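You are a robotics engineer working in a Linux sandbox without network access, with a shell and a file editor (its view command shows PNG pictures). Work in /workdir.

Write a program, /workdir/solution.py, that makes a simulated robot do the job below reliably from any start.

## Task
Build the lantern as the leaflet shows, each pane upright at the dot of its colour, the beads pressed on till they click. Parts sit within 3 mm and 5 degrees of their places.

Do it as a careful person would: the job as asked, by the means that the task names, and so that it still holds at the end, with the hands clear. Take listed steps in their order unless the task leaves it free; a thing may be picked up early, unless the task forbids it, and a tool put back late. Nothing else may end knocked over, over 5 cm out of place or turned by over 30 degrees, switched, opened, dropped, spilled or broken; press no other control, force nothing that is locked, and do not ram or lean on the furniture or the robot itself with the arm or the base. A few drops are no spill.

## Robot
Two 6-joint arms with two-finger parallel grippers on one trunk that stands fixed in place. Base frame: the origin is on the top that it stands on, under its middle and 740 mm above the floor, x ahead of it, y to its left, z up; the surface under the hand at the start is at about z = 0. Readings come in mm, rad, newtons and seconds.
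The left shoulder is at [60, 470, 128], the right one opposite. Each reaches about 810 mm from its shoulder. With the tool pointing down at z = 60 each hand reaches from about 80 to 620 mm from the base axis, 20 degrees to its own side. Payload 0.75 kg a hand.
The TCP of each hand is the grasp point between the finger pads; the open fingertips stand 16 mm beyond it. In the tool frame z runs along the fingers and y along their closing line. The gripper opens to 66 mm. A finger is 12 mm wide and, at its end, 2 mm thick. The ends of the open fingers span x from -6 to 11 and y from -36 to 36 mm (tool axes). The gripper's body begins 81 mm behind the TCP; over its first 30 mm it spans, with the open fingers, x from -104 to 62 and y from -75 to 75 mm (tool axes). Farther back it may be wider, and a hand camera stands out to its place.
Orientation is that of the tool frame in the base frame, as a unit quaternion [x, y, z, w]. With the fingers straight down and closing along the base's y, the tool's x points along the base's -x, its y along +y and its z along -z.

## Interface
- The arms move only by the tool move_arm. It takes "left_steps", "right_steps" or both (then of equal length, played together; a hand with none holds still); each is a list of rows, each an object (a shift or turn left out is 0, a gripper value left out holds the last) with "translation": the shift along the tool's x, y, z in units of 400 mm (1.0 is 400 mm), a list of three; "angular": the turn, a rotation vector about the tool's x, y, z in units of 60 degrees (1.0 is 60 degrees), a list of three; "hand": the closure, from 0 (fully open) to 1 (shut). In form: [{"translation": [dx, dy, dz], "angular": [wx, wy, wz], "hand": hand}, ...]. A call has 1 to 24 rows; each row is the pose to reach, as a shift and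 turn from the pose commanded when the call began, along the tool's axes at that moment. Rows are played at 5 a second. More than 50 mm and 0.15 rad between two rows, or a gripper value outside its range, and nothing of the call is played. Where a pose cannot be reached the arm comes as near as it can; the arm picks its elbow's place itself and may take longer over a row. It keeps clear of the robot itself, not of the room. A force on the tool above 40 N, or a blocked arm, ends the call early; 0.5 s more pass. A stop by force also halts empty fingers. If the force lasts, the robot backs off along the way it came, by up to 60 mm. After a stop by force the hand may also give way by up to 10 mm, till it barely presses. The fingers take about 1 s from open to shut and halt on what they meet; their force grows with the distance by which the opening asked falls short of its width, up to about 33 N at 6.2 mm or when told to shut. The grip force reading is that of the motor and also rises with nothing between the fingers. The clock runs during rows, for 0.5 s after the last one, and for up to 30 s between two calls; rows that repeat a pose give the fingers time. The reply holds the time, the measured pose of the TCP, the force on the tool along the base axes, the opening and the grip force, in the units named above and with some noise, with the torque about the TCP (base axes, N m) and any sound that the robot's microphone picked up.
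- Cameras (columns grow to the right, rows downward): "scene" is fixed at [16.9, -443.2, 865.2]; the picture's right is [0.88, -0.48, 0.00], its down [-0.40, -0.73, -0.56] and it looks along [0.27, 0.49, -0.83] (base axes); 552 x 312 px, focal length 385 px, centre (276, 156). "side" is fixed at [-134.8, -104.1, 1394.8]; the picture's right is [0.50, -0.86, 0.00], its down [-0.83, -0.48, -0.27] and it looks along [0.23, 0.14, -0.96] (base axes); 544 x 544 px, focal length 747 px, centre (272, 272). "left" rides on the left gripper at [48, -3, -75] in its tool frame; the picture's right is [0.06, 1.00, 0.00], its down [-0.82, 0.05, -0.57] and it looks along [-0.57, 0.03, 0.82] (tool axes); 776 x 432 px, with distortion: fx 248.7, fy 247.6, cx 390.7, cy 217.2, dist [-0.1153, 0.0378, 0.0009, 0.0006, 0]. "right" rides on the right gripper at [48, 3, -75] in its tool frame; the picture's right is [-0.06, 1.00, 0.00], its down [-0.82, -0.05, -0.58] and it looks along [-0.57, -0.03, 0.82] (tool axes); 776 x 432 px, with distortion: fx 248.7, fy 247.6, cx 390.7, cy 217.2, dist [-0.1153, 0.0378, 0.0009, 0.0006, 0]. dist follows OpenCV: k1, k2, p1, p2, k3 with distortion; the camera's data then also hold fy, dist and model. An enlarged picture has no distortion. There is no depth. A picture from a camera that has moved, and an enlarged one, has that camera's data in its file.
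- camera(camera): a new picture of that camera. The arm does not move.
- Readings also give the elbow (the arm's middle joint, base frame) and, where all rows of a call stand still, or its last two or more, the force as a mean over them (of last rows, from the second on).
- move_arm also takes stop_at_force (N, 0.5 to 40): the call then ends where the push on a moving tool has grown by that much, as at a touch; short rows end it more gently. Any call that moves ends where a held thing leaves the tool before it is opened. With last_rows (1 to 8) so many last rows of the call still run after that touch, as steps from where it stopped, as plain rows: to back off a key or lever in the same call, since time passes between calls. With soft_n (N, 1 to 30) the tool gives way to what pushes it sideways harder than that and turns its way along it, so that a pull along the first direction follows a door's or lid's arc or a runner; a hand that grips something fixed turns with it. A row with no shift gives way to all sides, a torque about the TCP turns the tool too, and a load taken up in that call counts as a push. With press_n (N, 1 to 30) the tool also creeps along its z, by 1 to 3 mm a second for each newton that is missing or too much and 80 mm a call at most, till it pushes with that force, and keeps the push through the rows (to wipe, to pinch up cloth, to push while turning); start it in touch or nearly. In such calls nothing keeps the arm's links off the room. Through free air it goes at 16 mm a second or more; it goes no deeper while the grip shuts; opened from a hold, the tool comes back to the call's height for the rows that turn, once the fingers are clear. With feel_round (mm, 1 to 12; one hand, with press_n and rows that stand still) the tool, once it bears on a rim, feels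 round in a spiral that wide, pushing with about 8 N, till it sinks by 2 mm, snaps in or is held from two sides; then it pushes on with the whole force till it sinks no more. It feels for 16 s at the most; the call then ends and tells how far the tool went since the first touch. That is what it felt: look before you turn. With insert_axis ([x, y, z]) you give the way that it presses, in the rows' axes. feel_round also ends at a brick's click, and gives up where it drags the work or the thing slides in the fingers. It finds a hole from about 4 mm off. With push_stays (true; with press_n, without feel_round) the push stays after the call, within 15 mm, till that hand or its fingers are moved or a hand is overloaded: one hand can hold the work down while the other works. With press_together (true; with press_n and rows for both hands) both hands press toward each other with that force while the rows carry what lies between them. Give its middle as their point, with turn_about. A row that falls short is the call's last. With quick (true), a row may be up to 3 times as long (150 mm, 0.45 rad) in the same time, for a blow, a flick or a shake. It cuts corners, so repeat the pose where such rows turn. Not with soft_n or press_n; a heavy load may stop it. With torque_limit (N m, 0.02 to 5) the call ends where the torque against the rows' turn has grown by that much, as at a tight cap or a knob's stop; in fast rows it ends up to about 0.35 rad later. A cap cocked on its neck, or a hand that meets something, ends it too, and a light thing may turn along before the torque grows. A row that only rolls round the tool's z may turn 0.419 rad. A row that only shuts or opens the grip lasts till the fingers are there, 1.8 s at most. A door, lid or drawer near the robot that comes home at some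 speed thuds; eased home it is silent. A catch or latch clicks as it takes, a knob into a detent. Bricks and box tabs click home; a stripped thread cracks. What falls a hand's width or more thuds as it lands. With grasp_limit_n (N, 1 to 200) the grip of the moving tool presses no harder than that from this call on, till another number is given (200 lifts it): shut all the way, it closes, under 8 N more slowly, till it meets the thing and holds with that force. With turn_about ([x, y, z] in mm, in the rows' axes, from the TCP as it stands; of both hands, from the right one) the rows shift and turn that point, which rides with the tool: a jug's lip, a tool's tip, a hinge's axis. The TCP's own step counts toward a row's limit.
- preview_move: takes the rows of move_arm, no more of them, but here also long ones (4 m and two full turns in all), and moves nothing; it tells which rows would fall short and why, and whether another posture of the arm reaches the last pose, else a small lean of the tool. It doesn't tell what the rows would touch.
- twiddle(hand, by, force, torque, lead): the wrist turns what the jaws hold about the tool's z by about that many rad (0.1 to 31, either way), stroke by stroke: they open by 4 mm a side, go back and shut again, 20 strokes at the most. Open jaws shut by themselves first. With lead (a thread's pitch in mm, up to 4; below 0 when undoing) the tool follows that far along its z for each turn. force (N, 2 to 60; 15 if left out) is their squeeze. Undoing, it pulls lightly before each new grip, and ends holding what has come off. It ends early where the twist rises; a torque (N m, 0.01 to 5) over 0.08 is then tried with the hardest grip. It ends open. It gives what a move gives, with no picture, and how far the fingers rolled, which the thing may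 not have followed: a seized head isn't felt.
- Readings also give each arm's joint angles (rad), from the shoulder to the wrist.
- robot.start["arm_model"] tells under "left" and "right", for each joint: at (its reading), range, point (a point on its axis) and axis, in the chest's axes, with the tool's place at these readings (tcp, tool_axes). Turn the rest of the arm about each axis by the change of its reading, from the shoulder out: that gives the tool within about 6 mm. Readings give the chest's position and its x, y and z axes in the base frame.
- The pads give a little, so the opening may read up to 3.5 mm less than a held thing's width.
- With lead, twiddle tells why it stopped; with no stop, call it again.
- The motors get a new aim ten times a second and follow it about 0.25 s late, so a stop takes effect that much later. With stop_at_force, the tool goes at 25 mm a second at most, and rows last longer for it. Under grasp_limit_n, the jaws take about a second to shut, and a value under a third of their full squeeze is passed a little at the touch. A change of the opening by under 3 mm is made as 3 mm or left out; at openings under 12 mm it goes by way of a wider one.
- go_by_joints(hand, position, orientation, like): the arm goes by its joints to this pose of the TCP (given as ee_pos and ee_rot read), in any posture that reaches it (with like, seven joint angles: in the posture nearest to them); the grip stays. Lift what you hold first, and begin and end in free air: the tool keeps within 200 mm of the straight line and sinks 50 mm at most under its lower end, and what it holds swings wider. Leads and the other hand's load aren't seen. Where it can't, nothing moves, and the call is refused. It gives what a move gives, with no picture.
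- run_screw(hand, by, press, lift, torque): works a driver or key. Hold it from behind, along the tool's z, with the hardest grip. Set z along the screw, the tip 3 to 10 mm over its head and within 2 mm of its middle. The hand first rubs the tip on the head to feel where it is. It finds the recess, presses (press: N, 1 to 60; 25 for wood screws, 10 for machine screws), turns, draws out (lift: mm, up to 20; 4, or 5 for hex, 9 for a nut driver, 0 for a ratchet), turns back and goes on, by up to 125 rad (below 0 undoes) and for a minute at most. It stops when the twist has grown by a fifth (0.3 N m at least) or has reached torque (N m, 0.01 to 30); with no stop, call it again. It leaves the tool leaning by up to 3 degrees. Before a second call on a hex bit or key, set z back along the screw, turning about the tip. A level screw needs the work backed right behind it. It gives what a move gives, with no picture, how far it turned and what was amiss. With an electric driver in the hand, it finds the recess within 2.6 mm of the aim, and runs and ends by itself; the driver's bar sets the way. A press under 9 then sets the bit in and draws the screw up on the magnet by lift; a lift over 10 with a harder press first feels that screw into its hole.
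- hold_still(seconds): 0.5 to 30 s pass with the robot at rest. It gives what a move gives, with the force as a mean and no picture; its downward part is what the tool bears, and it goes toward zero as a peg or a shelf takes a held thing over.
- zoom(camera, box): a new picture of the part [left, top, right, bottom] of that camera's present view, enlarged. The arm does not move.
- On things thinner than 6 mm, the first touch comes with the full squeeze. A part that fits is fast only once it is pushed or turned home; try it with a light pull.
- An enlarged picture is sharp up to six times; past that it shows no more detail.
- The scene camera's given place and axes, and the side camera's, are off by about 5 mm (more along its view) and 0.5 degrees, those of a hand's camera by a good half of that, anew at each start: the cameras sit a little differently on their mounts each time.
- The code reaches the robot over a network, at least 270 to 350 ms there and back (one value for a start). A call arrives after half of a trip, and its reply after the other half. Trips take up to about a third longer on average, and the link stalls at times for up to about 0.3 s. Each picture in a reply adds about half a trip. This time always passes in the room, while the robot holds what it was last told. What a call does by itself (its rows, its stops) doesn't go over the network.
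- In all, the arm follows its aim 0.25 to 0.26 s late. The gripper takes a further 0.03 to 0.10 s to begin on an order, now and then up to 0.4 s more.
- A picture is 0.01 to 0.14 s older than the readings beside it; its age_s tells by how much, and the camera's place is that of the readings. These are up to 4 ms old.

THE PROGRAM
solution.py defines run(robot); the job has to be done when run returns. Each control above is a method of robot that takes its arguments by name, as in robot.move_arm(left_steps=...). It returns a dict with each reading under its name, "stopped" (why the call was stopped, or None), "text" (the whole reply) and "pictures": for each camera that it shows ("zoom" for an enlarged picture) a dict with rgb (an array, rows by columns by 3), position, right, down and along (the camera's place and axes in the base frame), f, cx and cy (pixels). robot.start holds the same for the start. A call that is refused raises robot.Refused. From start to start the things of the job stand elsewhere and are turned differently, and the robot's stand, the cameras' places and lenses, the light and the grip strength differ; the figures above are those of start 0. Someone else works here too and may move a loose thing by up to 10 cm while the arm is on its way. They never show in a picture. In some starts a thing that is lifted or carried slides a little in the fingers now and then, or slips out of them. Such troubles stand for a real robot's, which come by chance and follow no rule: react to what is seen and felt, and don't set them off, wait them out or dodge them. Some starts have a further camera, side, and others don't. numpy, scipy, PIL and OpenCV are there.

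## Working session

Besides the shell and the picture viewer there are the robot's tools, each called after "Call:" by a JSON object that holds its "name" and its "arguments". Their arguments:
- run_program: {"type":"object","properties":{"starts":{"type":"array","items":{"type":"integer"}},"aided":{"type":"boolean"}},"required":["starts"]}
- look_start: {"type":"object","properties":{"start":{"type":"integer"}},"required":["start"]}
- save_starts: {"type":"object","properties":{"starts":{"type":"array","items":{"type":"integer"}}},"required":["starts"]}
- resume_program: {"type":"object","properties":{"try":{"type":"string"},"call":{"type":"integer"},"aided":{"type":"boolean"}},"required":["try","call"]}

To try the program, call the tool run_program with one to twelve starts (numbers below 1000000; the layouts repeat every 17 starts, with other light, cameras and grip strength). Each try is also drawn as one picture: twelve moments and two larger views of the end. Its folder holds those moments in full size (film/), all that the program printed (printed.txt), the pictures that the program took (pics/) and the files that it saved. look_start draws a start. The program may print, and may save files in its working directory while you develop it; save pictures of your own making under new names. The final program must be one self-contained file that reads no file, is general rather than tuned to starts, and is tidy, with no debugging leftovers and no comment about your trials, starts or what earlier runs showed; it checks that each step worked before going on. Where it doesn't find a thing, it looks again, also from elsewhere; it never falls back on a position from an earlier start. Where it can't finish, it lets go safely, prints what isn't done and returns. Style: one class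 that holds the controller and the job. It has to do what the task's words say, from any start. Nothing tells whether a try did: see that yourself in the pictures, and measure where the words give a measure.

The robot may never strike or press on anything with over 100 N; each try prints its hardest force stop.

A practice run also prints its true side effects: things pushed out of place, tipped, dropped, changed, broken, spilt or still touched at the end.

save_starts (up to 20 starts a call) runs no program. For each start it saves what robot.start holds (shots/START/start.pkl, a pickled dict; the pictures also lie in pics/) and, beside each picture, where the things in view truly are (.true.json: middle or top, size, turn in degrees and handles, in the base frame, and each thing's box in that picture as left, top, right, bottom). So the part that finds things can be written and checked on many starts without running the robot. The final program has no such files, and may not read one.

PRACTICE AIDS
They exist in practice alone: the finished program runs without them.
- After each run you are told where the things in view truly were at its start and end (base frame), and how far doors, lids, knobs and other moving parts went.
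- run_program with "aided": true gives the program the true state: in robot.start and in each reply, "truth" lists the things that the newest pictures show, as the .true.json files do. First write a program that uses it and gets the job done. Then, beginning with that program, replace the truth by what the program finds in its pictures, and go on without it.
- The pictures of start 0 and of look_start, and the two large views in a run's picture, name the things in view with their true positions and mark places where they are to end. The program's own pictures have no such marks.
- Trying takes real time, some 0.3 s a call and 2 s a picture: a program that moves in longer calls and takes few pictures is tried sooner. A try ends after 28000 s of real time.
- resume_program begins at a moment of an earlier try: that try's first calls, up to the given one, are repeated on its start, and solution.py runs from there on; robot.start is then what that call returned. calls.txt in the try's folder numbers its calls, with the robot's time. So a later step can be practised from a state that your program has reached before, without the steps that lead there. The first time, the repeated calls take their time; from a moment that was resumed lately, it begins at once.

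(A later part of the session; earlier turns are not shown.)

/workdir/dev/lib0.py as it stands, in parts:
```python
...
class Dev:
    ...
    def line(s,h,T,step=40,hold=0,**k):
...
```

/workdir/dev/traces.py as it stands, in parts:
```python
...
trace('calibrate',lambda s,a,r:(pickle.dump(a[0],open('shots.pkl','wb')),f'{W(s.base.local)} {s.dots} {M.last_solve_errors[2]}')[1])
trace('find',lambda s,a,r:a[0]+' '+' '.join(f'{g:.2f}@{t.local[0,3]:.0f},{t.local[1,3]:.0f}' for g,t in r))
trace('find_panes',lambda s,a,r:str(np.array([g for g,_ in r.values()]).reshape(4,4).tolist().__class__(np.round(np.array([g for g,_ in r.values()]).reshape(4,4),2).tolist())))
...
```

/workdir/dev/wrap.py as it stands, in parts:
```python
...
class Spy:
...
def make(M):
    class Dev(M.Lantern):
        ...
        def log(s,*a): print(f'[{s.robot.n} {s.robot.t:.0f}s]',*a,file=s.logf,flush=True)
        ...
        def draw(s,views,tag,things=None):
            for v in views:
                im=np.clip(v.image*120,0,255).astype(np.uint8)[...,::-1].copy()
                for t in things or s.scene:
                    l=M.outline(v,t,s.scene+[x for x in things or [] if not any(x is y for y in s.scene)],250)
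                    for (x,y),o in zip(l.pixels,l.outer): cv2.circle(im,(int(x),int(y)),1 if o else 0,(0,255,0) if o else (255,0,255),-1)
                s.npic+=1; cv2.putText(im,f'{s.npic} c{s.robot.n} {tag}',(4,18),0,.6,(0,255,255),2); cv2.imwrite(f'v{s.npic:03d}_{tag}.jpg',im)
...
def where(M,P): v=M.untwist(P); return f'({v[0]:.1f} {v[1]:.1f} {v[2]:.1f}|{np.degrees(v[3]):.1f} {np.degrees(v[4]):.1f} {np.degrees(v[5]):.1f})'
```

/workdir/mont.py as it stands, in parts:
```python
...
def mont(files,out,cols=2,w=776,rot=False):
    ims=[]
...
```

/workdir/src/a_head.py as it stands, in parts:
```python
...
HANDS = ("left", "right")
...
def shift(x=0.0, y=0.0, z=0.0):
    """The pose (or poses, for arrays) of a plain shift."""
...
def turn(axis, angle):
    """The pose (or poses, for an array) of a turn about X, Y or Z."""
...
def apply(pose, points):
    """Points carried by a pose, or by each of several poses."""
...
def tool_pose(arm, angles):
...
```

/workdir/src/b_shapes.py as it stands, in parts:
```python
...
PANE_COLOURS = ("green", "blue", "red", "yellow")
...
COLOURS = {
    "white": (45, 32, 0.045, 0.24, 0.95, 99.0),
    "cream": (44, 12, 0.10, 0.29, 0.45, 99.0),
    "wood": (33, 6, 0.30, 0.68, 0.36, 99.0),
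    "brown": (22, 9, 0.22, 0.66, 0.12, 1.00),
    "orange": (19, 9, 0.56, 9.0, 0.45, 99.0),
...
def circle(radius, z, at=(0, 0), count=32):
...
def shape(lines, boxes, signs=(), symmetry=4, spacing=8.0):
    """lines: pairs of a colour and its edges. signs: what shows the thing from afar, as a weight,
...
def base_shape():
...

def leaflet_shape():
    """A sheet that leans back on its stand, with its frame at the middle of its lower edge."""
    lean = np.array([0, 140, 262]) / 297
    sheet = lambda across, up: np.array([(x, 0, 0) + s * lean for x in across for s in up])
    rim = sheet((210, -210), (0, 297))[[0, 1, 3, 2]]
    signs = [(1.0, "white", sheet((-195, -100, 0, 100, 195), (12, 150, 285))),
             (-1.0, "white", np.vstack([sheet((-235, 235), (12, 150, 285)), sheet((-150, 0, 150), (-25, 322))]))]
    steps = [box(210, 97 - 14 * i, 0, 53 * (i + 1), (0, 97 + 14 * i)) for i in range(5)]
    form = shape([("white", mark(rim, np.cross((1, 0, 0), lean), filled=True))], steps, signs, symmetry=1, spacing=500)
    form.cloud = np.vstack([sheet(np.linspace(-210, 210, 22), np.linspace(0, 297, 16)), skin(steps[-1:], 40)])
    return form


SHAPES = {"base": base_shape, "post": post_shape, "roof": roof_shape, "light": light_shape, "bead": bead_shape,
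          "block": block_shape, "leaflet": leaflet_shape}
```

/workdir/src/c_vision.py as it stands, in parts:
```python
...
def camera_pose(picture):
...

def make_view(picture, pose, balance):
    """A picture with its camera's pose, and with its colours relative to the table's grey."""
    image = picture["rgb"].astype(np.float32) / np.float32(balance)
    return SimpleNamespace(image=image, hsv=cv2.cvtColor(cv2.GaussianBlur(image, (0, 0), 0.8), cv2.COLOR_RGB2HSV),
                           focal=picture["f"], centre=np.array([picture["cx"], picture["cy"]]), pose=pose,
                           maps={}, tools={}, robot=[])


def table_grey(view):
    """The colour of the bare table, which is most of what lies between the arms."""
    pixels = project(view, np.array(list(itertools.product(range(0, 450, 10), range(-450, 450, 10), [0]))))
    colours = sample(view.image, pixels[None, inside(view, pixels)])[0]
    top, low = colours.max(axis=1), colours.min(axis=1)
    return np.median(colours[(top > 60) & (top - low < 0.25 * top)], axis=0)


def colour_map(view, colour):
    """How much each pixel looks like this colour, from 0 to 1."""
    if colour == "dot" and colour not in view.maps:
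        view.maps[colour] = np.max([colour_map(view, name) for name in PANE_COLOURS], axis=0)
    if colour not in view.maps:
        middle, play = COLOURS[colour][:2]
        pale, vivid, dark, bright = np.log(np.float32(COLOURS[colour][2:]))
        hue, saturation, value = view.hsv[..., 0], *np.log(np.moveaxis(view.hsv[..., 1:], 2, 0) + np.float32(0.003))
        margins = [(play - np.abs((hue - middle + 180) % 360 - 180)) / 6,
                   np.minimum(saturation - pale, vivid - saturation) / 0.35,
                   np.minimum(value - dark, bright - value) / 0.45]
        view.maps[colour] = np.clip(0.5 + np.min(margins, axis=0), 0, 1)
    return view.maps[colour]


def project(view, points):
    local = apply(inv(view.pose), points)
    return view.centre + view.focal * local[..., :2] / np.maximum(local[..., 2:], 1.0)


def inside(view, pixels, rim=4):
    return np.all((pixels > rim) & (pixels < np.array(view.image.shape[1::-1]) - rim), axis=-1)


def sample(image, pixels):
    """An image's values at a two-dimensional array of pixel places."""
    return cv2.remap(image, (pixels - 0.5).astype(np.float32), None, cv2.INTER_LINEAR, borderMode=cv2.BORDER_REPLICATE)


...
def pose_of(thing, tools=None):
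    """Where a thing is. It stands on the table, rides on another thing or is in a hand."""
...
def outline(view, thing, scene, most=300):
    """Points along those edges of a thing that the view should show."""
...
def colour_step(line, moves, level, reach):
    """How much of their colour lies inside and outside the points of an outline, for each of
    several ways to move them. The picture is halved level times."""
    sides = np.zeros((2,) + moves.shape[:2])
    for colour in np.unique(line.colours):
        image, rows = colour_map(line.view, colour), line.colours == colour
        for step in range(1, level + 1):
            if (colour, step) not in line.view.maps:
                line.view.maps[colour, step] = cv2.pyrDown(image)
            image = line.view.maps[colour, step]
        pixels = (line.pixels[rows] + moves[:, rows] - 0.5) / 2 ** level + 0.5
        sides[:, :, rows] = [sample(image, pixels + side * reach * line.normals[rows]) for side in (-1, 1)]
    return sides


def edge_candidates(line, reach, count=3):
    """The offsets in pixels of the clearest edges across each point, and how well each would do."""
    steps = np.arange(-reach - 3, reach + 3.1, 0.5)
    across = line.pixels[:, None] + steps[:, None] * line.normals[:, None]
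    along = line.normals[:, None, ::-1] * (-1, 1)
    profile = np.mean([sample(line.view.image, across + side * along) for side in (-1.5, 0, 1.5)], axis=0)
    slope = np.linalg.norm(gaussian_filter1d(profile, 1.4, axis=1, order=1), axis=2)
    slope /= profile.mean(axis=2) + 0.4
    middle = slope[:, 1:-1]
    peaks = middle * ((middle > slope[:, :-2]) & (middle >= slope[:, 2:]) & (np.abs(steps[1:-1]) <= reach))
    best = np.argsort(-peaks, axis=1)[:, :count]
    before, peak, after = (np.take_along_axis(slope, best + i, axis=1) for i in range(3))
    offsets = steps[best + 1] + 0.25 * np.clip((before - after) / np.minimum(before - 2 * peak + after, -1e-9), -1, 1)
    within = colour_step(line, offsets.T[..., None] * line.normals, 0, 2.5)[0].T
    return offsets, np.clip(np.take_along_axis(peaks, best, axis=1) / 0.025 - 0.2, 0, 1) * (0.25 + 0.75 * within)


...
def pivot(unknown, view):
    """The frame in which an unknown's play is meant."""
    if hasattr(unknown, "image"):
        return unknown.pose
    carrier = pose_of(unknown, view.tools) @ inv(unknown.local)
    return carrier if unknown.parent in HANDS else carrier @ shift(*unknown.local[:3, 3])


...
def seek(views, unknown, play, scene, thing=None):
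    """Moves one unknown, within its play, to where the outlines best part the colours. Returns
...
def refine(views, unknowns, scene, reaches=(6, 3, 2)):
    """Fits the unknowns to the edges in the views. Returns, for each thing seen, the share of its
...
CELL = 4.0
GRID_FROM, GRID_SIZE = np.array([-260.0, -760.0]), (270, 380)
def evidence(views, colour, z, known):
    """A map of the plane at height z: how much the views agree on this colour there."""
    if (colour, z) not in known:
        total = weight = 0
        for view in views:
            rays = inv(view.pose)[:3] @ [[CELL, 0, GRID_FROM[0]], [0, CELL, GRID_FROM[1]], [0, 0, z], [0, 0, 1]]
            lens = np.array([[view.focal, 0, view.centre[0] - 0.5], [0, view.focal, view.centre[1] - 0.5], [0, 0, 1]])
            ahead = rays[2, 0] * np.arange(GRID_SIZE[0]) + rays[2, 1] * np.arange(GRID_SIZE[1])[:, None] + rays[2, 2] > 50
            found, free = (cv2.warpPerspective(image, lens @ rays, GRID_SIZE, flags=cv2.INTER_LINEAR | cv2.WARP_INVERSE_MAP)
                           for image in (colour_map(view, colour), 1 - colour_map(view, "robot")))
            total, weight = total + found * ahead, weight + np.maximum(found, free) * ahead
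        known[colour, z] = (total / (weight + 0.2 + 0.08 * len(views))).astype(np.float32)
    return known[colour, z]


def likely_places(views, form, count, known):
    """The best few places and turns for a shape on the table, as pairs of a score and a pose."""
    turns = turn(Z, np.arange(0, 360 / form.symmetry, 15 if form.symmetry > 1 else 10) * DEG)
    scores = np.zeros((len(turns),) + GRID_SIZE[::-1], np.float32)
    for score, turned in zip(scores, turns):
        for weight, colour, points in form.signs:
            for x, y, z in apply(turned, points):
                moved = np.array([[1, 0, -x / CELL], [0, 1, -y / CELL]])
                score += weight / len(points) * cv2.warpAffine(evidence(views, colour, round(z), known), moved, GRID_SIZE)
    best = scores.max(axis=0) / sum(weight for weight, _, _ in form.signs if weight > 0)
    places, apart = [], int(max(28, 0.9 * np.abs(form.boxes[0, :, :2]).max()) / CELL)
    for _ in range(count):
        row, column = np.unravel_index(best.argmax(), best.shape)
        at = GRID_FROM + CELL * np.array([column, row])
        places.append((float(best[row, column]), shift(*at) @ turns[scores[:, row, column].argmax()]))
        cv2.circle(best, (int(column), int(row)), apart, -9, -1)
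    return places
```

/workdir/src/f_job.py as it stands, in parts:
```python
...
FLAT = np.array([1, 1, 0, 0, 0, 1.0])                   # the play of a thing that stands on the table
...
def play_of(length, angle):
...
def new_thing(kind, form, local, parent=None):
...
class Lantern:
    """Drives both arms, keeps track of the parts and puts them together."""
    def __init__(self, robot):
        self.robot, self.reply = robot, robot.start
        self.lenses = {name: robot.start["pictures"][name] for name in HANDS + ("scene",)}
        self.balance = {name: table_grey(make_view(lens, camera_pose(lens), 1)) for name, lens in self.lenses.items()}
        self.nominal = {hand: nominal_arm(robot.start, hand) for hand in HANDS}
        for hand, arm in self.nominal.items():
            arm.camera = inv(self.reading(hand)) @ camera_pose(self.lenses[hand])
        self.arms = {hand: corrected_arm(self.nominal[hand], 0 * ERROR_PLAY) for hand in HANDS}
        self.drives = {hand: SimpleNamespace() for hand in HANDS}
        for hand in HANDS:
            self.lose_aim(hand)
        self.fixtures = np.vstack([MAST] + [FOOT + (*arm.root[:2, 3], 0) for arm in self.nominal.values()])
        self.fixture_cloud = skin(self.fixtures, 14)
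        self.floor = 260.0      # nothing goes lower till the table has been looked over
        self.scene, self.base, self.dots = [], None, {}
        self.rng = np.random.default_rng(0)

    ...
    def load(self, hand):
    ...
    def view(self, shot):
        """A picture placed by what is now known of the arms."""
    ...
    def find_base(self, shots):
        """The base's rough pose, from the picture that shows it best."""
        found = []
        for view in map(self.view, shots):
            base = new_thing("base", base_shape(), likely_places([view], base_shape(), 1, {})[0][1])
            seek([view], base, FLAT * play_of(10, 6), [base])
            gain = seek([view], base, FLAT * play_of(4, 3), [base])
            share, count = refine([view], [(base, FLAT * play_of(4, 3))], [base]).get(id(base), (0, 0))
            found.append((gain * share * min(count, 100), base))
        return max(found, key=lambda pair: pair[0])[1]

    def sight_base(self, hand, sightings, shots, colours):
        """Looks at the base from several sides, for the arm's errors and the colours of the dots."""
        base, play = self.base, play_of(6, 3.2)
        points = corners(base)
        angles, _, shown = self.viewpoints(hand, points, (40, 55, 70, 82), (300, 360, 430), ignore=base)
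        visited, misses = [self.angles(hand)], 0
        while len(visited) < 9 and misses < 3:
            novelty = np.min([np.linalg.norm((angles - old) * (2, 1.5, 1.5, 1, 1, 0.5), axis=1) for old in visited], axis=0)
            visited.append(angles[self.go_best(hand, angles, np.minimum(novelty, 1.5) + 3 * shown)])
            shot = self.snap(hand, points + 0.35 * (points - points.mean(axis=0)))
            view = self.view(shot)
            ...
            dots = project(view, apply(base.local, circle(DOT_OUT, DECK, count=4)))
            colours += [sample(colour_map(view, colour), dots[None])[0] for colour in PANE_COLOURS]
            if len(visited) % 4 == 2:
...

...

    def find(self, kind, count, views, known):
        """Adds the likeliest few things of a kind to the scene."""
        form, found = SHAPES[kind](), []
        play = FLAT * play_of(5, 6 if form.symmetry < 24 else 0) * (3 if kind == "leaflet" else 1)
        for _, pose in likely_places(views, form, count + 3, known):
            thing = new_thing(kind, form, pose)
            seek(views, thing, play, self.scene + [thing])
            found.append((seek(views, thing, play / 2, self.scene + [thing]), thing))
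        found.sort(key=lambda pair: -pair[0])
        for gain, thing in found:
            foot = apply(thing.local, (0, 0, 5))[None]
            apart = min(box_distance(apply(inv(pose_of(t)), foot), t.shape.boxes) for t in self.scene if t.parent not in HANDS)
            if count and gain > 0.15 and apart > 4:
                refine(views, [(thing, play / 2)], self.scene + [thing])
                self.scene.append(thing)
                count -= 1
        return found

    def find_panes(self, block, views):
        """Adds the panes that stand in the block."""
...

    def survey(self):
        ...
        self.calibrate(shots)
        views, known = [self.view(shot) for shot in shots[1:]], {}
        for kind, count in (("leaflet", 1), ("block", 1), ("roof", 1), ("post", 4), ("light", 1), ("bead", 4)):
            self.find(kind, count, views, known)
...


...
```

Call:
{"name": "run_program", "arguments": {"starts": [0,4,10,12,13]}}

```text
start 0: the program ran to its end; ended at 148 s after 64 calls; force stops 0; side effects: none; picture: runs/013_start0/film.png
truly, at the start (base frame, mm): lantern base middle [320.0, 52.0, 62.0], turned 156.0 degrees; battery tea light middle [261.0, 355.0, 18.0], turned 102.0 degrees; grooved post middle [165.0, 96.0, 45.0], turned -75.0 degrees; grooved post middle [85.0, 229.0, 45.0], turned 174.0 degrees; grooved post middle [268.0, 280.0, 45.0], turned 59.0 degrees; grooved post middle [344.0, 208.0, 45.0], turned -125.0 degrees; lantern pane middle [238.0, -161.0, 51.0], turned -5.0 degrees; lantern pane middle [228.0, -263.0, 51.0], turned -5.0 degrees; lantern pane middle [242.0, -114.0, 51.0], turned -5.0 degrees; lantern pane middle [233.0, -214.0, 51.0], turned -5.0 degrees; lantern roof middle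 [357.0, 515.0, 21.0], turned 36.0 degrees; cap bead middle [140.0, 6.0, 9.0], turned -158.0 degrees; cap bead middle [86.0, -159.0, 9.0], turned -105.0 degrees; cap bead middle [124.0, -33.0, 9.0], turned -102.0 degrees; cap bead middle [193.0, -39.0, 9.0], turned -4.0 degrees; slotted block middle [235.0, -187.0, 11.0], turned -95.0 degrees
truly, at the end (base frame, mm): lantern base middle [320.0, 52.0, 62.0], turned 156.0 degrees; battery tea light middle [261.0, 355.0, 18.0], turned 102.0 degrees; grooved post middle [165.0, 96.0, 45.0], turned -75.0 degrees; grooved post middle [85.0, 229.0, 45.0], turned 174.0 degrees; grooved post middle [268.0, 280.0, 45.0], turned 59.0 degrees; grooved post middle [344.0, 208.0, 45.0], turned -125.0 degrees; lantern pane middle [238.0, -161.0, 51.0], turned -5.0 degrees; lantern pane middle [228.0, -263.0, 51.0], turned -5.0 degrees; lantern pane middle [242.0, -114.0, 51.0], turned -5.0 degrees; lantern pane middle [233.0, -214.0, 51.0], turned -5.0 degrees; lantern roof middle [357.0, 515.0, 21.0], turned 36.0 degrees; cap bead middle [140.0, 6.0, 9.0], turned -158.0 degrees; cap bead middle [86.0, -159.0, 9.0], turned -105.0 degrees; cap bead middle [124.0, -33.0, 9.0], turned -102.0 degrees; cap bead middle [193.0, -39.0, 9.0], turned -4.0 degrees; glue stick lid middle [600.0, 610.0, 76.0], turned -40.0 degrees

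start 4: the program crashed; ended at 85 s after 41 calls; force stops 0; side effects: none; picture: runs/013_start4/film.png
truly, at the start (base frame, mm): lantern base middle [95.0, 269.0, 62.0], turned 61.0 degrees; battery tea light middle [295.0, 130.0, 18.0], turned -118.0 degrees; grooved post middle [180.0, -42.0, 45.0], turned -25.0 degrees; grooved post middle [324.0, -34.0, 45.0], turned 83.0 degrees; grooved post middle [206.0, 15.0, 45.0], turned 59.0 degrees; grooved post middle [248.0, -95.0, 45.0], turned -111.0 degrees; lantern pane middle [369.0, -186.0, 51.0], turned -15.0 degrees; lantern pane middle [342.0, -285.0, 51.0], turned -15.0 degrees; lantern pane middle [381.0, -141.0, 51.0], turned -15.0 degrees; lantern pane middle [355.0, -237.0, 51.0], turned -15.0 degrees; lantern roof middle [356.0, 288.0, 21.0], turned 68.0 degrees; cap bead middle [79.0, -206.0, 9.0], turned 66.0 degrees; cap bead middle [242.0, -194.0, 9.0], turned -98.0 degrees; cap bead middle [327.0, -76.0, 9.0], turned -143.0 degrees; cap bead middle [240.0, -268.0, 9.0], turned 23.0 degrees; slotted block middle [362.0, -212.0, 11.0], turned -105.0 degrees
truly, at the end (base frame, mm): lantern base middle [95.0, 269.0, 62.0], turned 61.0 degrees; battery tea light middle [295.0, 130.0, 18.0], turned -118.0 degrees; grooved post middle [180.0, -42.0, 45.0], turned -25.0 degrees; grooved post middle [324.0, -34.0, 45.0], turned 83.0 degrees; grooved post middle [206.0, 15.0, 45.0], turned 59.0 degrees; grooved post middle [248.0, -95.0, 45.0], turned -111.0 degrees; lantern pane middle [369.0, -186.0, 51.0], turned -15.0 degrees; lantern pane middle [342.0, -285.0, 51.0], turned -15.0 degrees; lantern pane middle [381.0, -141.0, 51.0], turned -15.0 degrees; lantern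 pane middle [355.0, -237.0, 51.0], turned -15.0 degrees; lantern roof middle [356.0, 288.0, 21.0], turned 68.0 degrees; cap bead middle [79.0, -206.0, 9.0], turned 66.0 degrees; cap bead middle [242.0, -194.0, 9.0], turned -98.0 degrees; cap bead middle [327.0, -76.0, 9.0], turned -143.0 degrees; cap bead middle [240.0, -268.0, 9.0], turned 23.0 degrees; glue stick lid middle [600.0, 460.0, 76.0], turned -40.0 degrees
Traceback (most recent call last):
  File "solution.py", line 4, in run
    wrap.make(M)(robot).survey()
    ~~~~~~~~~~~~~~~~~~~~~~~~~~^^
  File "/workdir/dev/wrap.py", line 40, in g
    try: r=f(s,*a,**k)
           ~^^^^^^^^^^
  File "/workdir/src/f_job.py", line 404, in survey
    self.calibrate(shots)
    ~~~~~~~~~~~~~~^^^^^^^
  File "/workdir/dev/wrap.py", line 40, in g
    try: r=f(s,*a,**k)
           ~^^^^^^^^^^
  File "/workdir/src/f_job.py", line 356, in calibrate
    self.sight_base(hand, sightings, shots, colours)
    ~~~~~~~~~~~~~~~^^^^^^^^^^^^^^^^^^^^^^^^^^^^^^^^^
  File "/workdir/src/f_job.py", line 336, in sight_base
    visited.append(angles[self.go_best(hand, angles, np.minimum(novelty, 1.5) + 3 * shown)])
                          ~~~~~~~~~~~~^^^^^^^^^^^^^^^^^^^^^^^^^^^^^^^^^^^^^^^^^^^^^^^^^^^^
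  File "/workdir/src/f_job.py", line 291, in go_best
    raise RuntimeError(f"the {hand} camera finds no place to look from")
RuntimeError: the right camera finds no place to look from

start 10: the program ran to its end; ended at 147 s after 66 calls; force stops 0; side effects: none; picture: runs/013_start10/film.png
truly, at the start (base frame, mm): lantern base middle [225.0, 78.0, 62.0], turned -10.0 degrees; battery tea light middle [82.0, -152.0, 18.0], turned 58.0 degrees; grooved post middle [162.0, -75.0, 45.0], turned -135.0 degrees; grooved post middle [97.0, -23.0, 45.0], turned -27.0 degrees; grooved post middle [-30.0, -164.0, 45.0], turned 31.0 degrees; grooved post middle [-33.0, 104.0, 45.0], turned 80.0 degrees; lantern pane middle [34.0, 209.0, 51.0], turned -169.0 degrees; lantern pane middle [14.0, 310.0, 51.0], turned -169.0 degrees; lantern pane middle [43.0, 162.0, 51.0], turned -169.0 degrees; lantern pane middle [23.0, 260.0, 51.0], turned -169.0 degrees; lantern roof middle [134.0, -270.0, 21.0], turned 2.0 degrees; cap bead middle [276.0, 218.0, 9.0], turned 145.0 degrees; cap bead middle [386.0, 148.0, 9.0], turned 12.0 degrees; cap bead middle [94.0, 69.0, 9.0], turned -146.0 degrees; cap bead middle [254.0, 291.0, 9.0], turned -57.0 degrees; slotted block middle [28.0, 235.0, 11.0], turned 101.0 degrees
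truly, at the end (base frame, mm): lantern base middle [225.0, 78.0, 62.0], turned -10.0 degrees; battery tea light middle [82.0, -152.0, 18.0], turned 58.0 degrees; grooved post middle [162.0, -75.0, 45.0], turned -135.0 degrees; grooved post middle [97.0, -23.0, 45.0], turned -27.0 degrees; grooved post middle [-30.0, -164.0, 45.0], turned 31.0 degrees; grooved post middle [-33.0, 104.0, 45.0], turned 80.0 degrees; lantern pane middle [34.0, 209.0, 51.0], turned -169.0 degrees; lantern pane middle [14.0, 310.0, 51.0], turned -169.0 degrees; lantern pane middle [43.0, 162.0, 51.0], turned -169.0 degrees; lantern pane middle [23.0, 260.0, 51.0], turned -169.0 degrees; lantern roof middle [134.0, -270.0, 21.0], turned 2.0 degrees; cap bead middle [276.0, 218.0, 9.0], turned 145.0 degrees; cap bead middle [386.0, 148.0, 9.0], turned 12.0 degrees; cap bead middle [94.0, 69.0, 9.0], turned -146.0 degrees; cap bead middle [254.0, 291.0, 9.0], turned -57.0 degrees

start 12: the program ran to its end; ended at 137 s after 63 calls; force stops 0; side effects: none; picture: runs/013_start12/film.png
truly, at the start (base frame, mm): lantern base middle [357.0, 113.0, 62.0], turned -90.0 degrees; battery tea light middle [134.0, 265.0, 18.0], turned -167.0 degrees; grooved post middle [401.0, 1.0, 45.0], turned 143.0 degrees; grooved post middle [247.0, 74.0, 45.0], turned -153.0 degrees; grooved post middle [45.0, 131.0, 45.0], turned 111.0 degrees; grooved post middle [134.0, -110.0, 45.0], turned -3.0 degrees; lantern pane middle [316.0, -202.0, 51.0], turned -20.0 degrees; lantern pane middle [281.0, -299.0, 51.0], turned -20.0 degrees; lantern pane middle [332.0, -158.0, 51.0], turned -20.0 degrees; lantern pane middle [298.0, -252.0, 51.0], turned -20.0 degrees; lantern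 roof middle [374.0, 387.0, 21.0], turned 107.0 degrees; cap bead middle [94.0, -31.0, 9.0], turned 135.0 degrees; cap bead middle [178.0, -206.0, 9.0], turned -96.0 degrees; cap bead middle [338.0, -13.0, 9.0], turned -75.0 degrees; cap bead middle [285.0, -5.0, 9.0], turned -103.0 degrees; slotted block middle [307.0, -227.0, 11.0], turned -110.0 degrees
truly, at the end (base frame, mm): lantern base middle [357.0, 113.0, 62.0], turned -90.0 degrees; battery tea light middle [134.0, 265.0, 18.0], turned -167.0 degrees; grooved post middle [401.0, 1.0, 45.0], turned 143.0 degrees; grooved post middle [247.0, 74.0, 45.0], turned -153.0 degrees; grooved post middle [45.0, 131.0, 45.0], turned 111.0 degrees; grooved post middle [134.0, -110.0, 45.0], turned -3.0 degrees; lantern pane middle [316.0, -202.0, 51.0], turned -20.0 degrees; lantern pane middle [281.0, -299.0, 51.0], turned -20.0 degrees; lantern pane middle [332.0, -158.0, 51.0], turned -20.0 degrees; lantern pane middle [298.0, -252.0, 51.0], turned -20.0 degrees; lantern roof middle [374.0, 387.0, 21.0], turned 107.0 degrees; cap bead middle [94.0, -31.0, 9.0], turned 135.0 degrees; cap bead middle [178.0, -206.0, 9.0], turned -96.0 degrees; cap bead middle [338.0, -13.0, 9.0], turned -75.0 degrees; cap bead middle [285.0, -5.0, 9.0], turned -103.0 degrees; slotted block middle [307.0, -227.0, 11.0], turned -110.0 degrees

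start 13: the program ran to its end; ended at 130 s after 61 calls; force stops 0; side effects: none; picture: runs/013_start13/film.png
truly, at the start (base frame, mm): lantern base middle [467.0, -24.0, 62.0], turned -2.0 degrees; battery tea light middle [339.0, 387.0, 18.0], turned -174.0 degrees; grooved post middle [214.0, 211.0, 45.0], turned -10.0 degrees; grooved post middle [312.0, 41.0, 45.0], turned -136.0 degrees; grooved post middle [389.0, 570.0, 45.0], turned -46.0 degrees; grooved post middle [511.0, 383.0, 45.0], turned -6.0 degrees; lantern pane middle [340.0, -138.0, 51.0], turned 2.0 degrees; lantern pane middle [343.0, -241.0, 51.0], turned 2.0 degrees; lantern pane middle [339.0, -91.0, 51.0], turned 2.0 degrees; lantern pane middle [341.0, -191.0, 51.0], turned 2.0 degrees; lantern roof middle [419.0, 234.0, 21.0], turned -91.0 degrees; cap bead middle [128.0, -62.0, 9.0], turned -28.0 degrees; cap bead middle [120.0, -13.0, 9.0], turned -11.0 degrees; cap bead middle [326.0, 124.0, 9.0], turned -81.0 degrees; cap bead middle [212.0, -20.0, 9.0], turned -34.0 degrees; slotted block middle [341.0, -164.0, 11.0], turned -88.0 degrees
truly, at the end (base frame, mm): lantern base middle [467.0, -24.0, 62.0], turned -2.0 degrees; battery tea light middle [339.0, 387.0, 18.0], turned -174.0 degrees; grooved post middle [214.0, 211.0, 45.0], turned -10.0 degrees; grooved post middle [312.0, 41.0, 45.0], turned -136.0 degrees; grooved post middle [389.0, 570.0, 45.0], turned -46.0 degrees; grooved post middle [511.0, 383.0, 45.0], turned -6.0 degrees; lantern pane middle [340.0, -138.0, 51.0], turned 2.0 degrees; lantern pane middle [343.0, -241.0, 51.0], turned 2.0 degrees; lantern pane middle [339.0, -91.0, 51.0], turned 2.0 degrees; lantern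 pane middle [341.0, -191.0, 51.0], turned 2.0 degrees; lantern roof middle [419.0, 234.0, 21.0], turned -91.0 degrees; cap bead middle [128.0, -62.0, 9.0], turned -28.0 degrees; cap bead middle [120.0, -13.0, 9.0], turned -11.0 degrees; cap bead middle [326.0, 124.0, 9.0], turned -81.0 degrees; cap bead middle [212.0, -20.0, 9.0], turned -34.0 degrees
```

```bash
cd /workdir; for s in 0 4 10 12 13; do echo == $s; cat runs/013_start$s/log.txt; done
```

```text
== 0
[21 43s] find_base (318.1 51.7 0.0|0.0 0.0 66.6)
[64 148s] calibrate (316.7 54.0 0.0|0.0 0.0 66.8) {'green': 3, 'blue': 2, 'red': 0, 'yellow': 1} [0.87 0.38 0.56 0.68 0.57 0.65 0.17 0.48 0.15 0.09 0.22 0.21 0.28 0.19 0.34 0.14]
[64 148s] find leaflet 0.11@585,226 0.08@637,-271 0.07@628,-2 0.00@752,-564
[64 148s] find block 0.54@234,-186 0.31@246,-650 0.23@243,-97 0.11@317,-689
[64 148s] find_panes [[0.54, -0.01, 0.0, 0.0], [0.0, 0.02, 0.55, -0.0], [0.09, 0.68, -0.02, 0.0], [0.0, -0.01, 0.02, 0.72]]
[64 148s] find roof 0.45@350,518 0.13@391,474 0.11@292,496 0.10@391,550
[64 148s] find post 0.82@340,210 0.79@263,282 0.72@161,97 0.70@264,282 0.70@263,282 0.67@80,229 0.53@79,233
[64 148s] find light 0.76@255,357 0.43@379,71 0.27@346,-6 0.24@760,-445
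[64 148s] find bead 0.79@191,-39 0.75@122,-34 0.74@137,5 0.70@85,-159 0.56@646,-492 0.42@634,-515 0.21@730,-32
[64 148s] CHECKPOINT survey real 126 cpu 9
== 4
[21 44s] find_base (73.3 307.6 0.0|0.0 0.0 63.0)
[41 85s] RAISE in calibrate RuntimeError('the right camera finds no place to look from')
== 10
[21 40s] find_base (211.2 53.0 0.0|0.0 0.0 78.7)
[49 100s] route right 2 legs
[66 147s] calibrate (217.2 80.9 0.0|0.0 0.0 79.8) {'green': 1, 'blue': 0, 'red': 2, 'yellow': 3} [0.27 0.24 0.27 0.2  0.15 0.18 0.84 0.34 0.37 0.34 0.54]
[66 147s] find leaflet 0.13@-175,405 0.08@-196,33 0.03@156,34 0.00@-180,232
[66 147s] find block 0.65@23,240 0.33@36,171 0.18@535,668 0.10@588,722
[66 147s] find_panes [[0.0, 0.0, -0.01, 0.41], [-0.0, 0.38, 0.07, -0.0], [-0.0, -0.01, 0.6, 0.14], [0.69, 0.07, 0.03, 0.03]]
[66 147s] find roof 0.40@123,-264 0.13@62,-265 0.12@193,-261 0.08@123,-200
[66 147s] find post 0.77@-40,109 0.67@89,-19 0.65@89,-18 0.63@-39,-155 0.63@153,-70 0.63@154,-69 0.56@-37,111
[66 147s] find light 0.92@182,129 0.69@73,-147 0.36@267,123 0.00@168,48
[66 147s] find bead 0.81@87,74 0.69@249,294 0.68@270,221 0.59@380,150 0.00@220,328 0.00@188,336 0.00@196,364
[66 147s] CHECKPOINT survey real 128 cpu 9
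== 12
[21 43s] find_base (351.0 108.8 0.0|0.0 0.0 -3.0)
[63 137s] calibrate (359.1 116.1 0.0|0.0 0.0 0.4) {'green': 1, 'blue': 0, 'red': 2, 'yellow': 3} [0.29 0.31 0.11 0.13 0.24 0.41 0.22 0.23 0.14 0.13 0.11 0.22 0.17 0.09 0.1  0.17]
[63 137s] find leaflet 0.47@453,58 0.16@639,262 0.13@643,64 0.00@812,-540
[63 137s] find block 0.67@309,-225 0.22@342,-137 0.21@-247,-277 0.04@248,-150
[63 137s] find_panes [[0.5, -0.01, 0.0, 0.0], [-0.0, -0.0, 0.61, -0.01], [0.0, 0.67, -0.01, 0.0], [-0.01, -0.01, -0.01, 0.66]]
[63 137s] find roof 0.49@375,390 0.14@316,376 0.10@396,327 0.07@462,412
[63 137s] find post 0.76@248,77 0.70@403,4 0.66@249,77 0.66@135,-107 0.63@249,77 0.54@46,134 0.12@459,173
[63 137s] find light 0.77@134,269 0.63@319,74 0.00@317,156 0.00@401,156
[63 137s] find bead 0.86@339,-10 0.84@287,-2 0.79@180,-204 0.73@95,-28 0.58@643,-544 0.45@634,-562 0.00@704,-144
[63 137s] CHECKPOINT survey real 116 cpu 9
== 13
[21 43s] find_base (479.5 -15.1 0.0|0.0 0.0 -1.9)
[61 130s] calibrate (466.0 -20.7 0.0|0.0 0.0 -1.3) {'green': 2, 'blue': 1, 'red': 3, 'yellow': 0} [0.27 0.13 0.17 0.16 0.12 0.09 0.22 0.18 0.19 0.15 0.4  0.23 0.22 0.11 0.21 0.18]
[61 130s] find leaflet 0.10@695,158 0.09@694,-529 0.07@657,-321 0.00@678,-52
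[61 130s] find block 0.53@341,-161 0.22@339,-70 0.15@264,-698 0.13@370,-683
[61 130s] find_panes [[0.52, -0.01, 0.0, 0.0], [0.0, 0.02, 0.44, -0.0], [0.04, 0.59, -0.01, 0.0], [0.01, -0.0, 0.01, 0.63]]
[61 130s] find roof 0.53@416,238 0.11@331,237 0.08@503,236 0.07@415,153
[61 130s] find post 0.80@507,387 0.78@508,387 0.72@311,44 0.70@385,574 0.70@384,574 0.49@310,42 0.39@210,214
[61 130s] find light 0.71@335,390 0.20@810,-457 0.18@800,478 0.17@808,-538
[61 130s] find bead 0.85@324,126 0.81@127,-61 0.80@211,-19 0.78@119,-12 0.57@693,-491 0.48@689,-515 0.00@228,324
[61 130s] CHECKPOINT survey real 115 cpu 9
```

```bash
cd /workdir; cat > dev/replay.py <<'E'
import sys,pickle,glob,time; sys.path[:0]=['/workdir/src','/workdir/dev','/workdir']
import f_job as M
from f_job import *
from mont import mont
from wrap import where
np.set_printoptions(precision=2,suppress=True,linewidth=200)
W=lambda P:where(M,P)
def state(path):
    L=Lantern.__new__(Lantern); vars(L).update(pickle.load(open(sorted(glob.glob('/workdir/runs/'+path))[-1],'rb'))); return L
def bgr(v,k=120): return np.clip((v.rgb/v.balance if hasattr(v,'rgb') else v.image)*k,0,255).astype(np.uint8)[...,::-1].copy()
def draw(v,things,scene=None,k=120):
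    im=bgr(v,k)
    for t in things:
        l=outline(v,t,scene or things,300)
        for (x,y),o in zip(l.pixels,l.outer): cv2.circle(im,(int(x),int(y)),1 if o else 0,(0,255,0) if o else (255,0,255),-1)
    return im
E
cat > /tmp/t13.py <<'E'
import sys; sys.path.insert(0,'/workdir/dev')
from replay import *
L=state('013_start0/ck_*'); shots=pickle.load(open('runs/013_start0/shots.pkl','rb')); ims=[]
lf=new_thing('leaflet',leaflet_shape(),shift(564-3,4)@turn(Z,-85*DEG)@shift(y=-97))
for s in shots[:8]:
    v=L.view(s); ims+=[draw(v,L.scene+[lf]),cv2.cvtColor((colour_map(v,'white')*255).astype(np.uint8),cv2.COLOR_GRAY2BGR)]
mont(ims,'m1.png',4,490)
E
python3 /tmp/t13.py
```

```text
(no output)
```

View /workdir/m1.png

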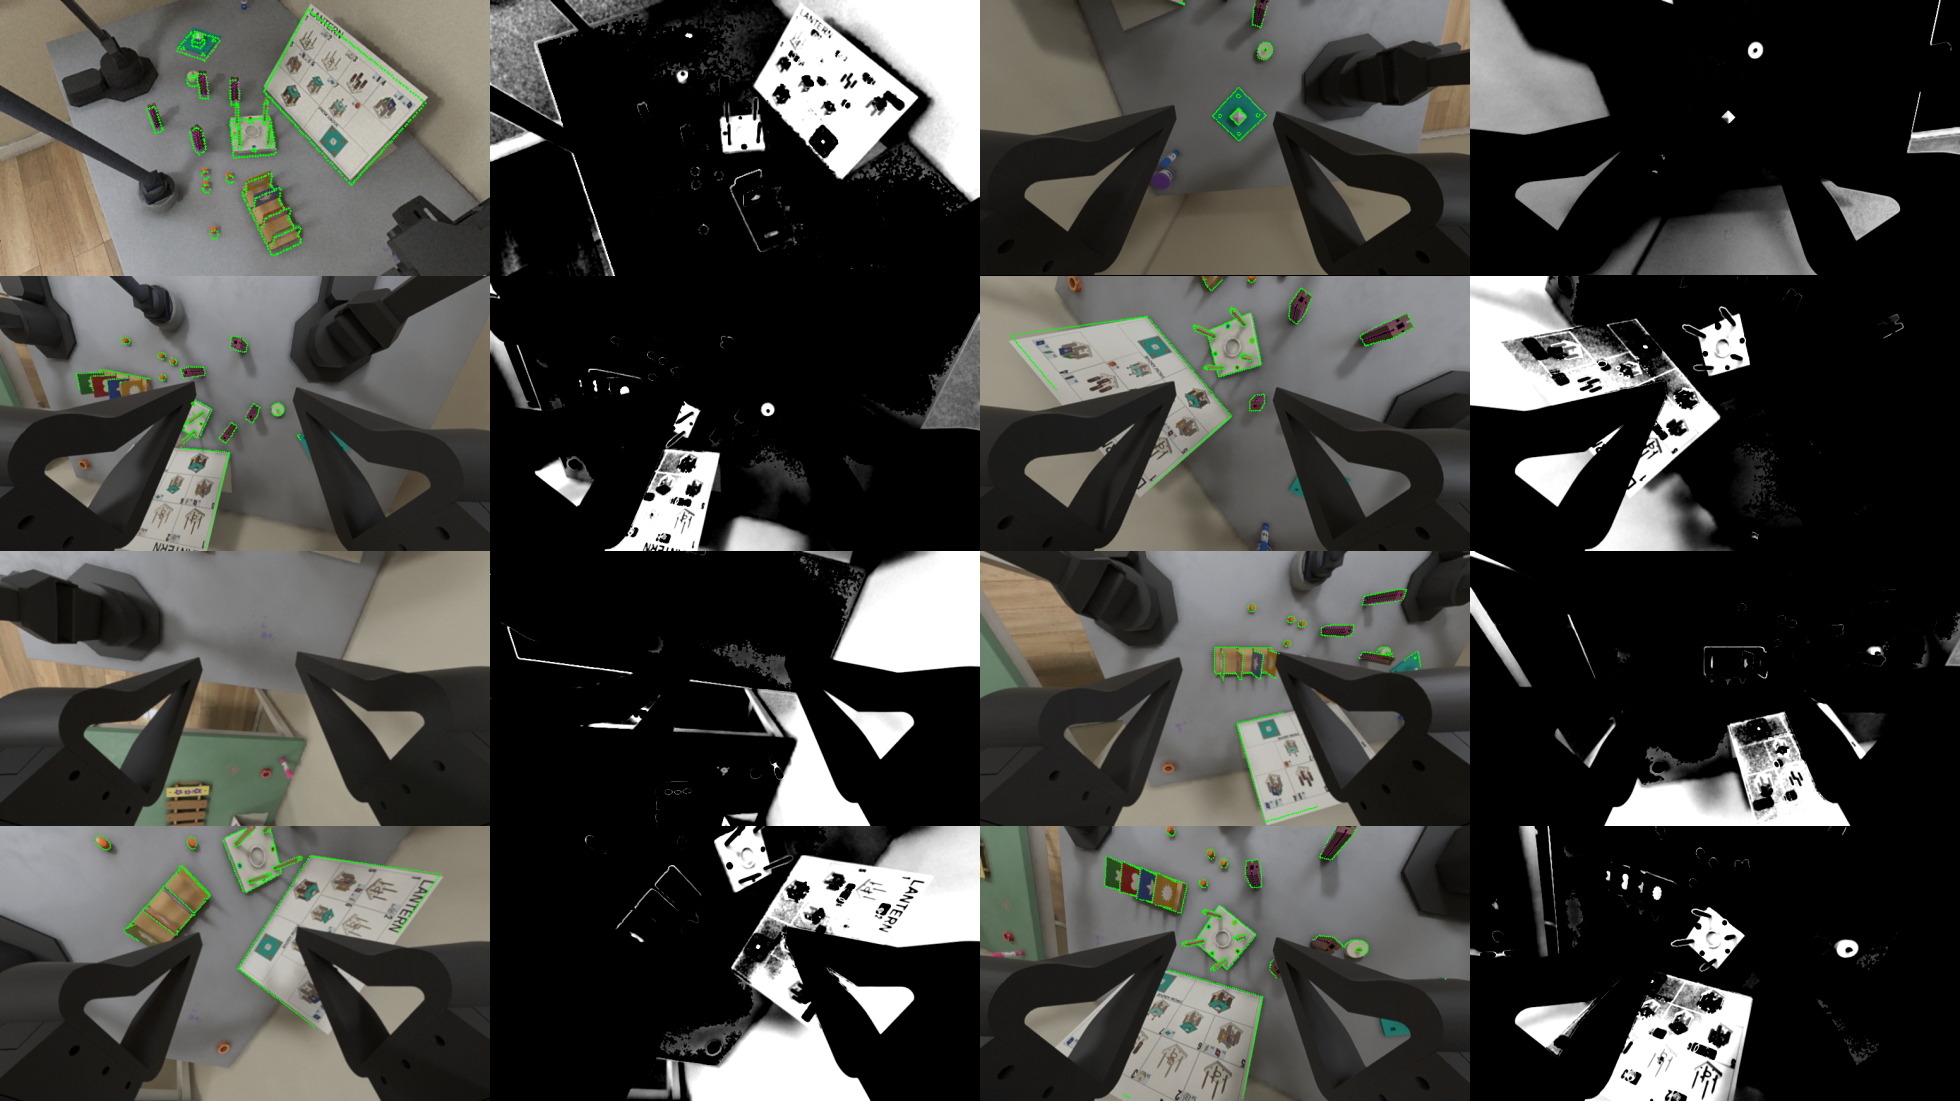

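```bash
cd /workdir; python3 - <<'E'
p='src/c_vision.py'; s=open(p).read()
a=s.index('def make_view'); b=s.index('def project')
s=s[:a]+'''def make_view(picture, pose, balance):
    """A picture with its camera's pose and the colour that the table has in it."""
    return SimpleNamespace(rgb=picture["rgb"], balance=np.float32(balance), focal=picture["f"], pose=pose,
                           centre=np.array([picture["cx"], picture["cy"]]), maps={}, tools={}, robot=[])


def table_grey(picture):
    """The colour of the bare table, which is most of what lies between the arms."""
    view = make_view(picture, camera_pose(picture), 1)
    pixels = project(view, np.array(list(itertools.product(range(0, 450, 10), range(-450, 450, 10), [0]))))
    colours = sample(view.rgb, pixels[None, inside(view, pixels)])[0]
    top, low = colours.max(axis=1), colours.min(axis=1)
    return np.median(colours[(top > 60) & (top - low < 0.25 * top)], axis=0)


def colour_map(view, colour, level=0):
    """How much each pixel looks like this colour, from 0 to 255, in a picture halved level times."""
    if (colour, level) in view.maps:
        return view.maps[colour, level]
    if level:
        likeness = cv2.pyrDown(colour_map(view, colour, level - 1))
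    elif colour == "dot":
        likeness = np.max([colour_map(view, name) for name in PANE_COLOURS], axis=0)
    else:
        middle, play = COLOURS[colour][:2]
        pale, vivid, dark, bright = np.log(np.float32(COLOURS[colour][2:]))
        hue, *others = cv2.split(cv2.cvtColor(cv2.GaussianBlur(view.rgb / view.balance, (0, 0), 0.8), cv2.COLOR_RGB2HSV))
        saturation, value = np.log(others[0] + 0.003), np.log(others[1] + 0.003)
        margins = [(play - np.abs(np.abs(np.abs(hue - middle) - 180) - 180)) / 6,
                   np.minimum(saturation - pale, vivid - saturation) / 0.35,
                   np.minimum(value - dark, bright - value) / 0.45]
        likeness = (255 * np.clip(0.5 + np.minimum.reduce(margins), 0, 1)).astype(np.uint8)
    view.maps[colour, level] = likeness
    return likeness


'''+s[b:]
s=s.replace("view.image.shape[1::-1]","view.rgb.shape[1::-1]")
s=s.replace('''    return cv2.remap(image, (pixels - 0.5).astype(np.float32), None, cv2.INTER_LINEAR, borderMode=cv2.BORDER_REPLICATE)''','''    places = (pixels - 0.5).astype(np.float32)
    return np.float32(cv2.remap(image, places, None, cv2.INTER_LINEAR, borderMode=cv2.BORDER_REPLICATE))''')
a=s.index('        image, rows = colour_map(line.view, colour)'); b=s.index('        pixels = (line.pixels[rows]')
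s=s[:a]+'        image, rows = colour_map(line.view, colour, level), line.colours == colour\n'+s[b:]
s=s.replace("    return sides\n","    return sides / 255\n")
s=s.replace("for side in (-1.5, 0, 1.5)], axis=0)","for side in (-1.5, 0, 1.5)], axis=0)\n    profile /= line.view.balance").replace("sample(line.view.image,","sample(line.view.rgb,")
s=s.replace('hasattr(unknown, "image")','hasattr(unknown, "rgb")')
s=s.replace('''flags=cv2.INTER_LINEAR | cv2.WARP_INVERSE_MAP)
                           for image in (colour_map(view, colour), 1 - colour_map(view, "robot")))''','''flags=cv2.INTER_LINEAR | cv2.WARP_INVERSE_MAP) / 255
                           for image in (colour_map(view, colour), 255 - colour_map(view, "robot")))''')
s=s.replace('''def likely_places(views, form, count, known):
    """The best few places and turns for a shape on the table, as pairs of a score and a pose."""''','''def likely_places(views, form, known, scene):
    """Poses for a shape on the table, the likeliest first, that leave room for what is in the
    scene by the time that each is asked for."""''')
a=s.index('    best = scores.max(axis=0) /')
s=s[:a]+'''    best, radius = scores.max(axis=0), np.abs(form.boxes[0, :, :2]).min()
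    while True:
        for thing in scene:
            if thing.parent is None:
                foot = cv2.convexHull(np.int32((apply(thing.local, thing.shape.cloud)[:, :2] - GRID_FROM) / CELL + 0.5))
                cv2.fillConvexPoly(best, foot, -9)
                cv2.polylines(best, [foot], True, -9, int(1.2 * radius / CELL) + 1)
        row, column = np.unravel_index(best.argmax(), best.shape)
        cv2.circle(best, (int(column), int(row)), int(max(20, 0.8 * np.abs(form.boxes[0, :, :2]).max()) / CELL), -9, -1)
        yield shift(*GRID_FROM + CELL * np.array([column, row])) @ turns[scores[:, row, column].argmax()]
'''
open(p,'w').write(s)
p='src/b_shapes.py'; s=open(p).read()
s=s.replace('''    "cream":''','''    "paper": (45, 45, 0.025, 0.15, 0.85, 99.0),
    "cream":''')
a=s.index('def leaflet_shape'); t=s[a:].replace('"white"','"paper"')
t=t.replace('''(-25, 322))]))]''','''(-25, 322))])),
             (0.3, "table", sheet((-180, -90, 0, 90, 180), (0,)) - (0, 30, 0))]''')
s=s[:a]+t
open(p,'w').write(s)
p='src/f_job.py'; s=open(p).read()
s=s.replace("table_grey(make_view(lens, camera_pose(lens), 1))","table_grey(lens)")
s=s.replace("likely_places([view], base_shape(), 1, {})[0][1]","next(likely_places([view], base_shape(), {}, []))")
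a=s.index('    def find(self'); b=s.index('    def find_panes')
s=s[:a]+'''    def find(self, kind, count, views, known):
        """Adds to the scene whatever looks like this kind of thing, the likeliest first."""
        form, found = SHAPES[kind](), []
        play = FLAT * play_of(5, 6 if form.symmetry < 24 else 0) * (3 if kind == "leaflet" else 1)
        for pose in itertools.islice(likely_places(views, form, known, self.scene), count + 3):
            thing = new_thing(kind, form, pose)
            seek(views, thing, play, self.scene + [thing])
            thing.likeness = seek(views, thing, play / 2, self.scene + [thing])
            share, points = refine(views, [(thing, play / 2)], self.scene + [thing]).get(id(thing), (0, 0))
            thing.likeness *= share * points / (points + 40)
            found.append(thing)
            if thing.likeness > 0.08 and all(np.linalg.norm((pose_of(t) - thing.local)[:2, 3]) > 17 for t in self.scene if t.parent not in HANDS):
                self.scene.append(thing)
        return found

'''+s[b:]
s=s.replace('''        views, known = [self.view(shot) for shot in shots[1:]], {}
''','''        views, known = [self.view(shot) for shot in shots], {}
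        seek(views[:1], views[0], play_of(6, 0.5), self.scene, self.base)
''')
s=s.replace("(40, 55, 70, 82), (300, 360, 430)","(30, 42, 55, 70, 82), (300, 360, 430, 520)")
s=s.replace("np.minimum(novelty, 1.5) + 3 * shown)","np.minimum(novelty, 1.5) + 3 * shown - far / 500)").replace("        visited, misses = [self","        far = np.linalg.norm(tool_pose(self.arms[hand], angles)[:, :3, 3] - points.mean(axis=0), axis=1)\n        visited, misses = [self")
s=s.replace("dots[None])[0] for","dots[None])[0] for")
open(p,'w').write(s)
E
sed -i 's/im=np.clip(v.image\*120/im=np.clip(v.rgb\/v.balance*120/' dev/wrap.py
sed -i "s/f'{g:.2f}@{t.local\[0,3\]:.0f},{t.local\[1,3\]:.0f}' for g,t in r/f'{t.likeness:.2f}@{t.local[0,3]:.0f},{t.local[1,3]:.0f}' for t in r/" dev/traces.py
cat > /tmp/t14.py <<'E'
import sys; sys.path.insert(0,'/workdir/dev')
from replay import *
for S in (0,10,12,13):
    L=state(f'013_start{S}/ck_*'); shots=pickle.load(open(f'runs/013_start{S}/shots.pkl','rb')); L.scene=[L.base]; L.base.shape=base_shape(); t0=time.time()
    views, known = [L.view(shot) for shot in shots], {}
    print(S,seek(views[:1], views[0], play_of(6, 0.5), L.scene, L.base))
    for kind, count in (("leaflet", 1), ("block", 1), ("roof", 1), ("post", 4), ("light", 1), ("bead", 4)):
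        r=L.find(kind,count,views,known); print('  ',kind,' '.join(f'{t.likeness:.2f}@{t.local[0,3]:.0f},{t.local[1,3]:.0f}' for t in r))
        if kind=='block': L.find_panes([t for t in L.scene if t.kind=='block'][0],views)
    print(time.time()-t0)
E
python3 /tmp/t14.py
```

```text
0 0.5255907491201608
   leaflet 0.47@467,-2 0.01@565,218 0.01@562,-285 0.00@680,8
   block 0.37@234,-186 0.02@330,-689 0.09@250,-648 0.02@249,-56
   roof 0.26@350,518 0.01@392,454 0.01@282,467 0.00@455,539
   post 0.26@265,280 0.63@340,210 0.55@161,97 0.51@80,229 0.53@263,282 0.27@266,279 0.44@340,210
   light 0.50@255,357 0.01@764,-446 0.02@748,492 0.03@767,-429
   bead 0.39@191,-39 0.38@85,-159 0.41@137,5 0.40@122,-34 0.17@642,-492 0.13@632,-513 0.03@648,-502
5.497305870056152
10 0.5462483660130718
   leaflet 0.40@-179,230 0.00@275,25 0.01@-192,435 0.01@313,388
   block 0.39@23,240 0.02@592,722 0.05@538,668 -0.00@725,724
   roof 0.22@123,-264 0.00@208,-264 0.00@121,-180 0.01@40,-267
   post 0.37@153,-71 0.40@89,-19 0.28@-39,-155 0.29@-41,112 0.39@-40,109 0.38@153,-71 0.39@153,-71
   light 0.35@73,-147 0.00@272,-547 0.00@492,419 0.01@492,439
   bead 0.32@249,294 0.38@87,74 0.33@271,221 0.32@380,150 0.00@204,332 0.00@188,348 0.00@192,368
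5.332591533660889
12 0.6833896777101647
   leaflet 0.34@453,58 0.01@571,251 0.00@712,120 0.02@452,-123
   block 0.42@309,-225 0.00@251,-151 0.04@-247,-277 0.02@387,-677
   roof 0.40@375,390 0.01@297,368 0.01@400,311 0.00@471,412
   post 0.64@248,77 0.54@135,-107 0.53@403,4 0.13@49,137 0.14@49,134 0.62@248,77 0.54@248,77
   light 0.59@134,269 0.01@119,757 0.02@17,760 0.02@197,752
   bead 0.47@286,-2 0.52@339,-10 0.41@180,-204 0.45@95,-28 0.17@641,-544 0.17@631,-563 0.00@704,-144
4.9385199546813965
13 0.6763552479815456
   leaflet 0.39@581,22 0.02@598,-114 0.00@704,-543 0.00@687,-328
   block 0.30@341,-161 0.27@-148,145 0.03@375,-682 0.03@462,-681
   roof 0.44@416,238 0.01@416,154 0.01@416,322 0.02@332,238
   post 0.23@310,43 0.57@508,386 0.10@212,215 0.39@385,575 0.24@386,576 0.39@385,573 0.19@310,45
   light 0.48@335,390 0.02@813,-458 0.02@805,475 0.01@809,-538
   bead 0.31@211,-19 0.52@324,126 0.28@118,-11 0.26@127,-60 0.21@691,-492 0.19@685,-516 0.13@700,-496
5.322926044464111
```

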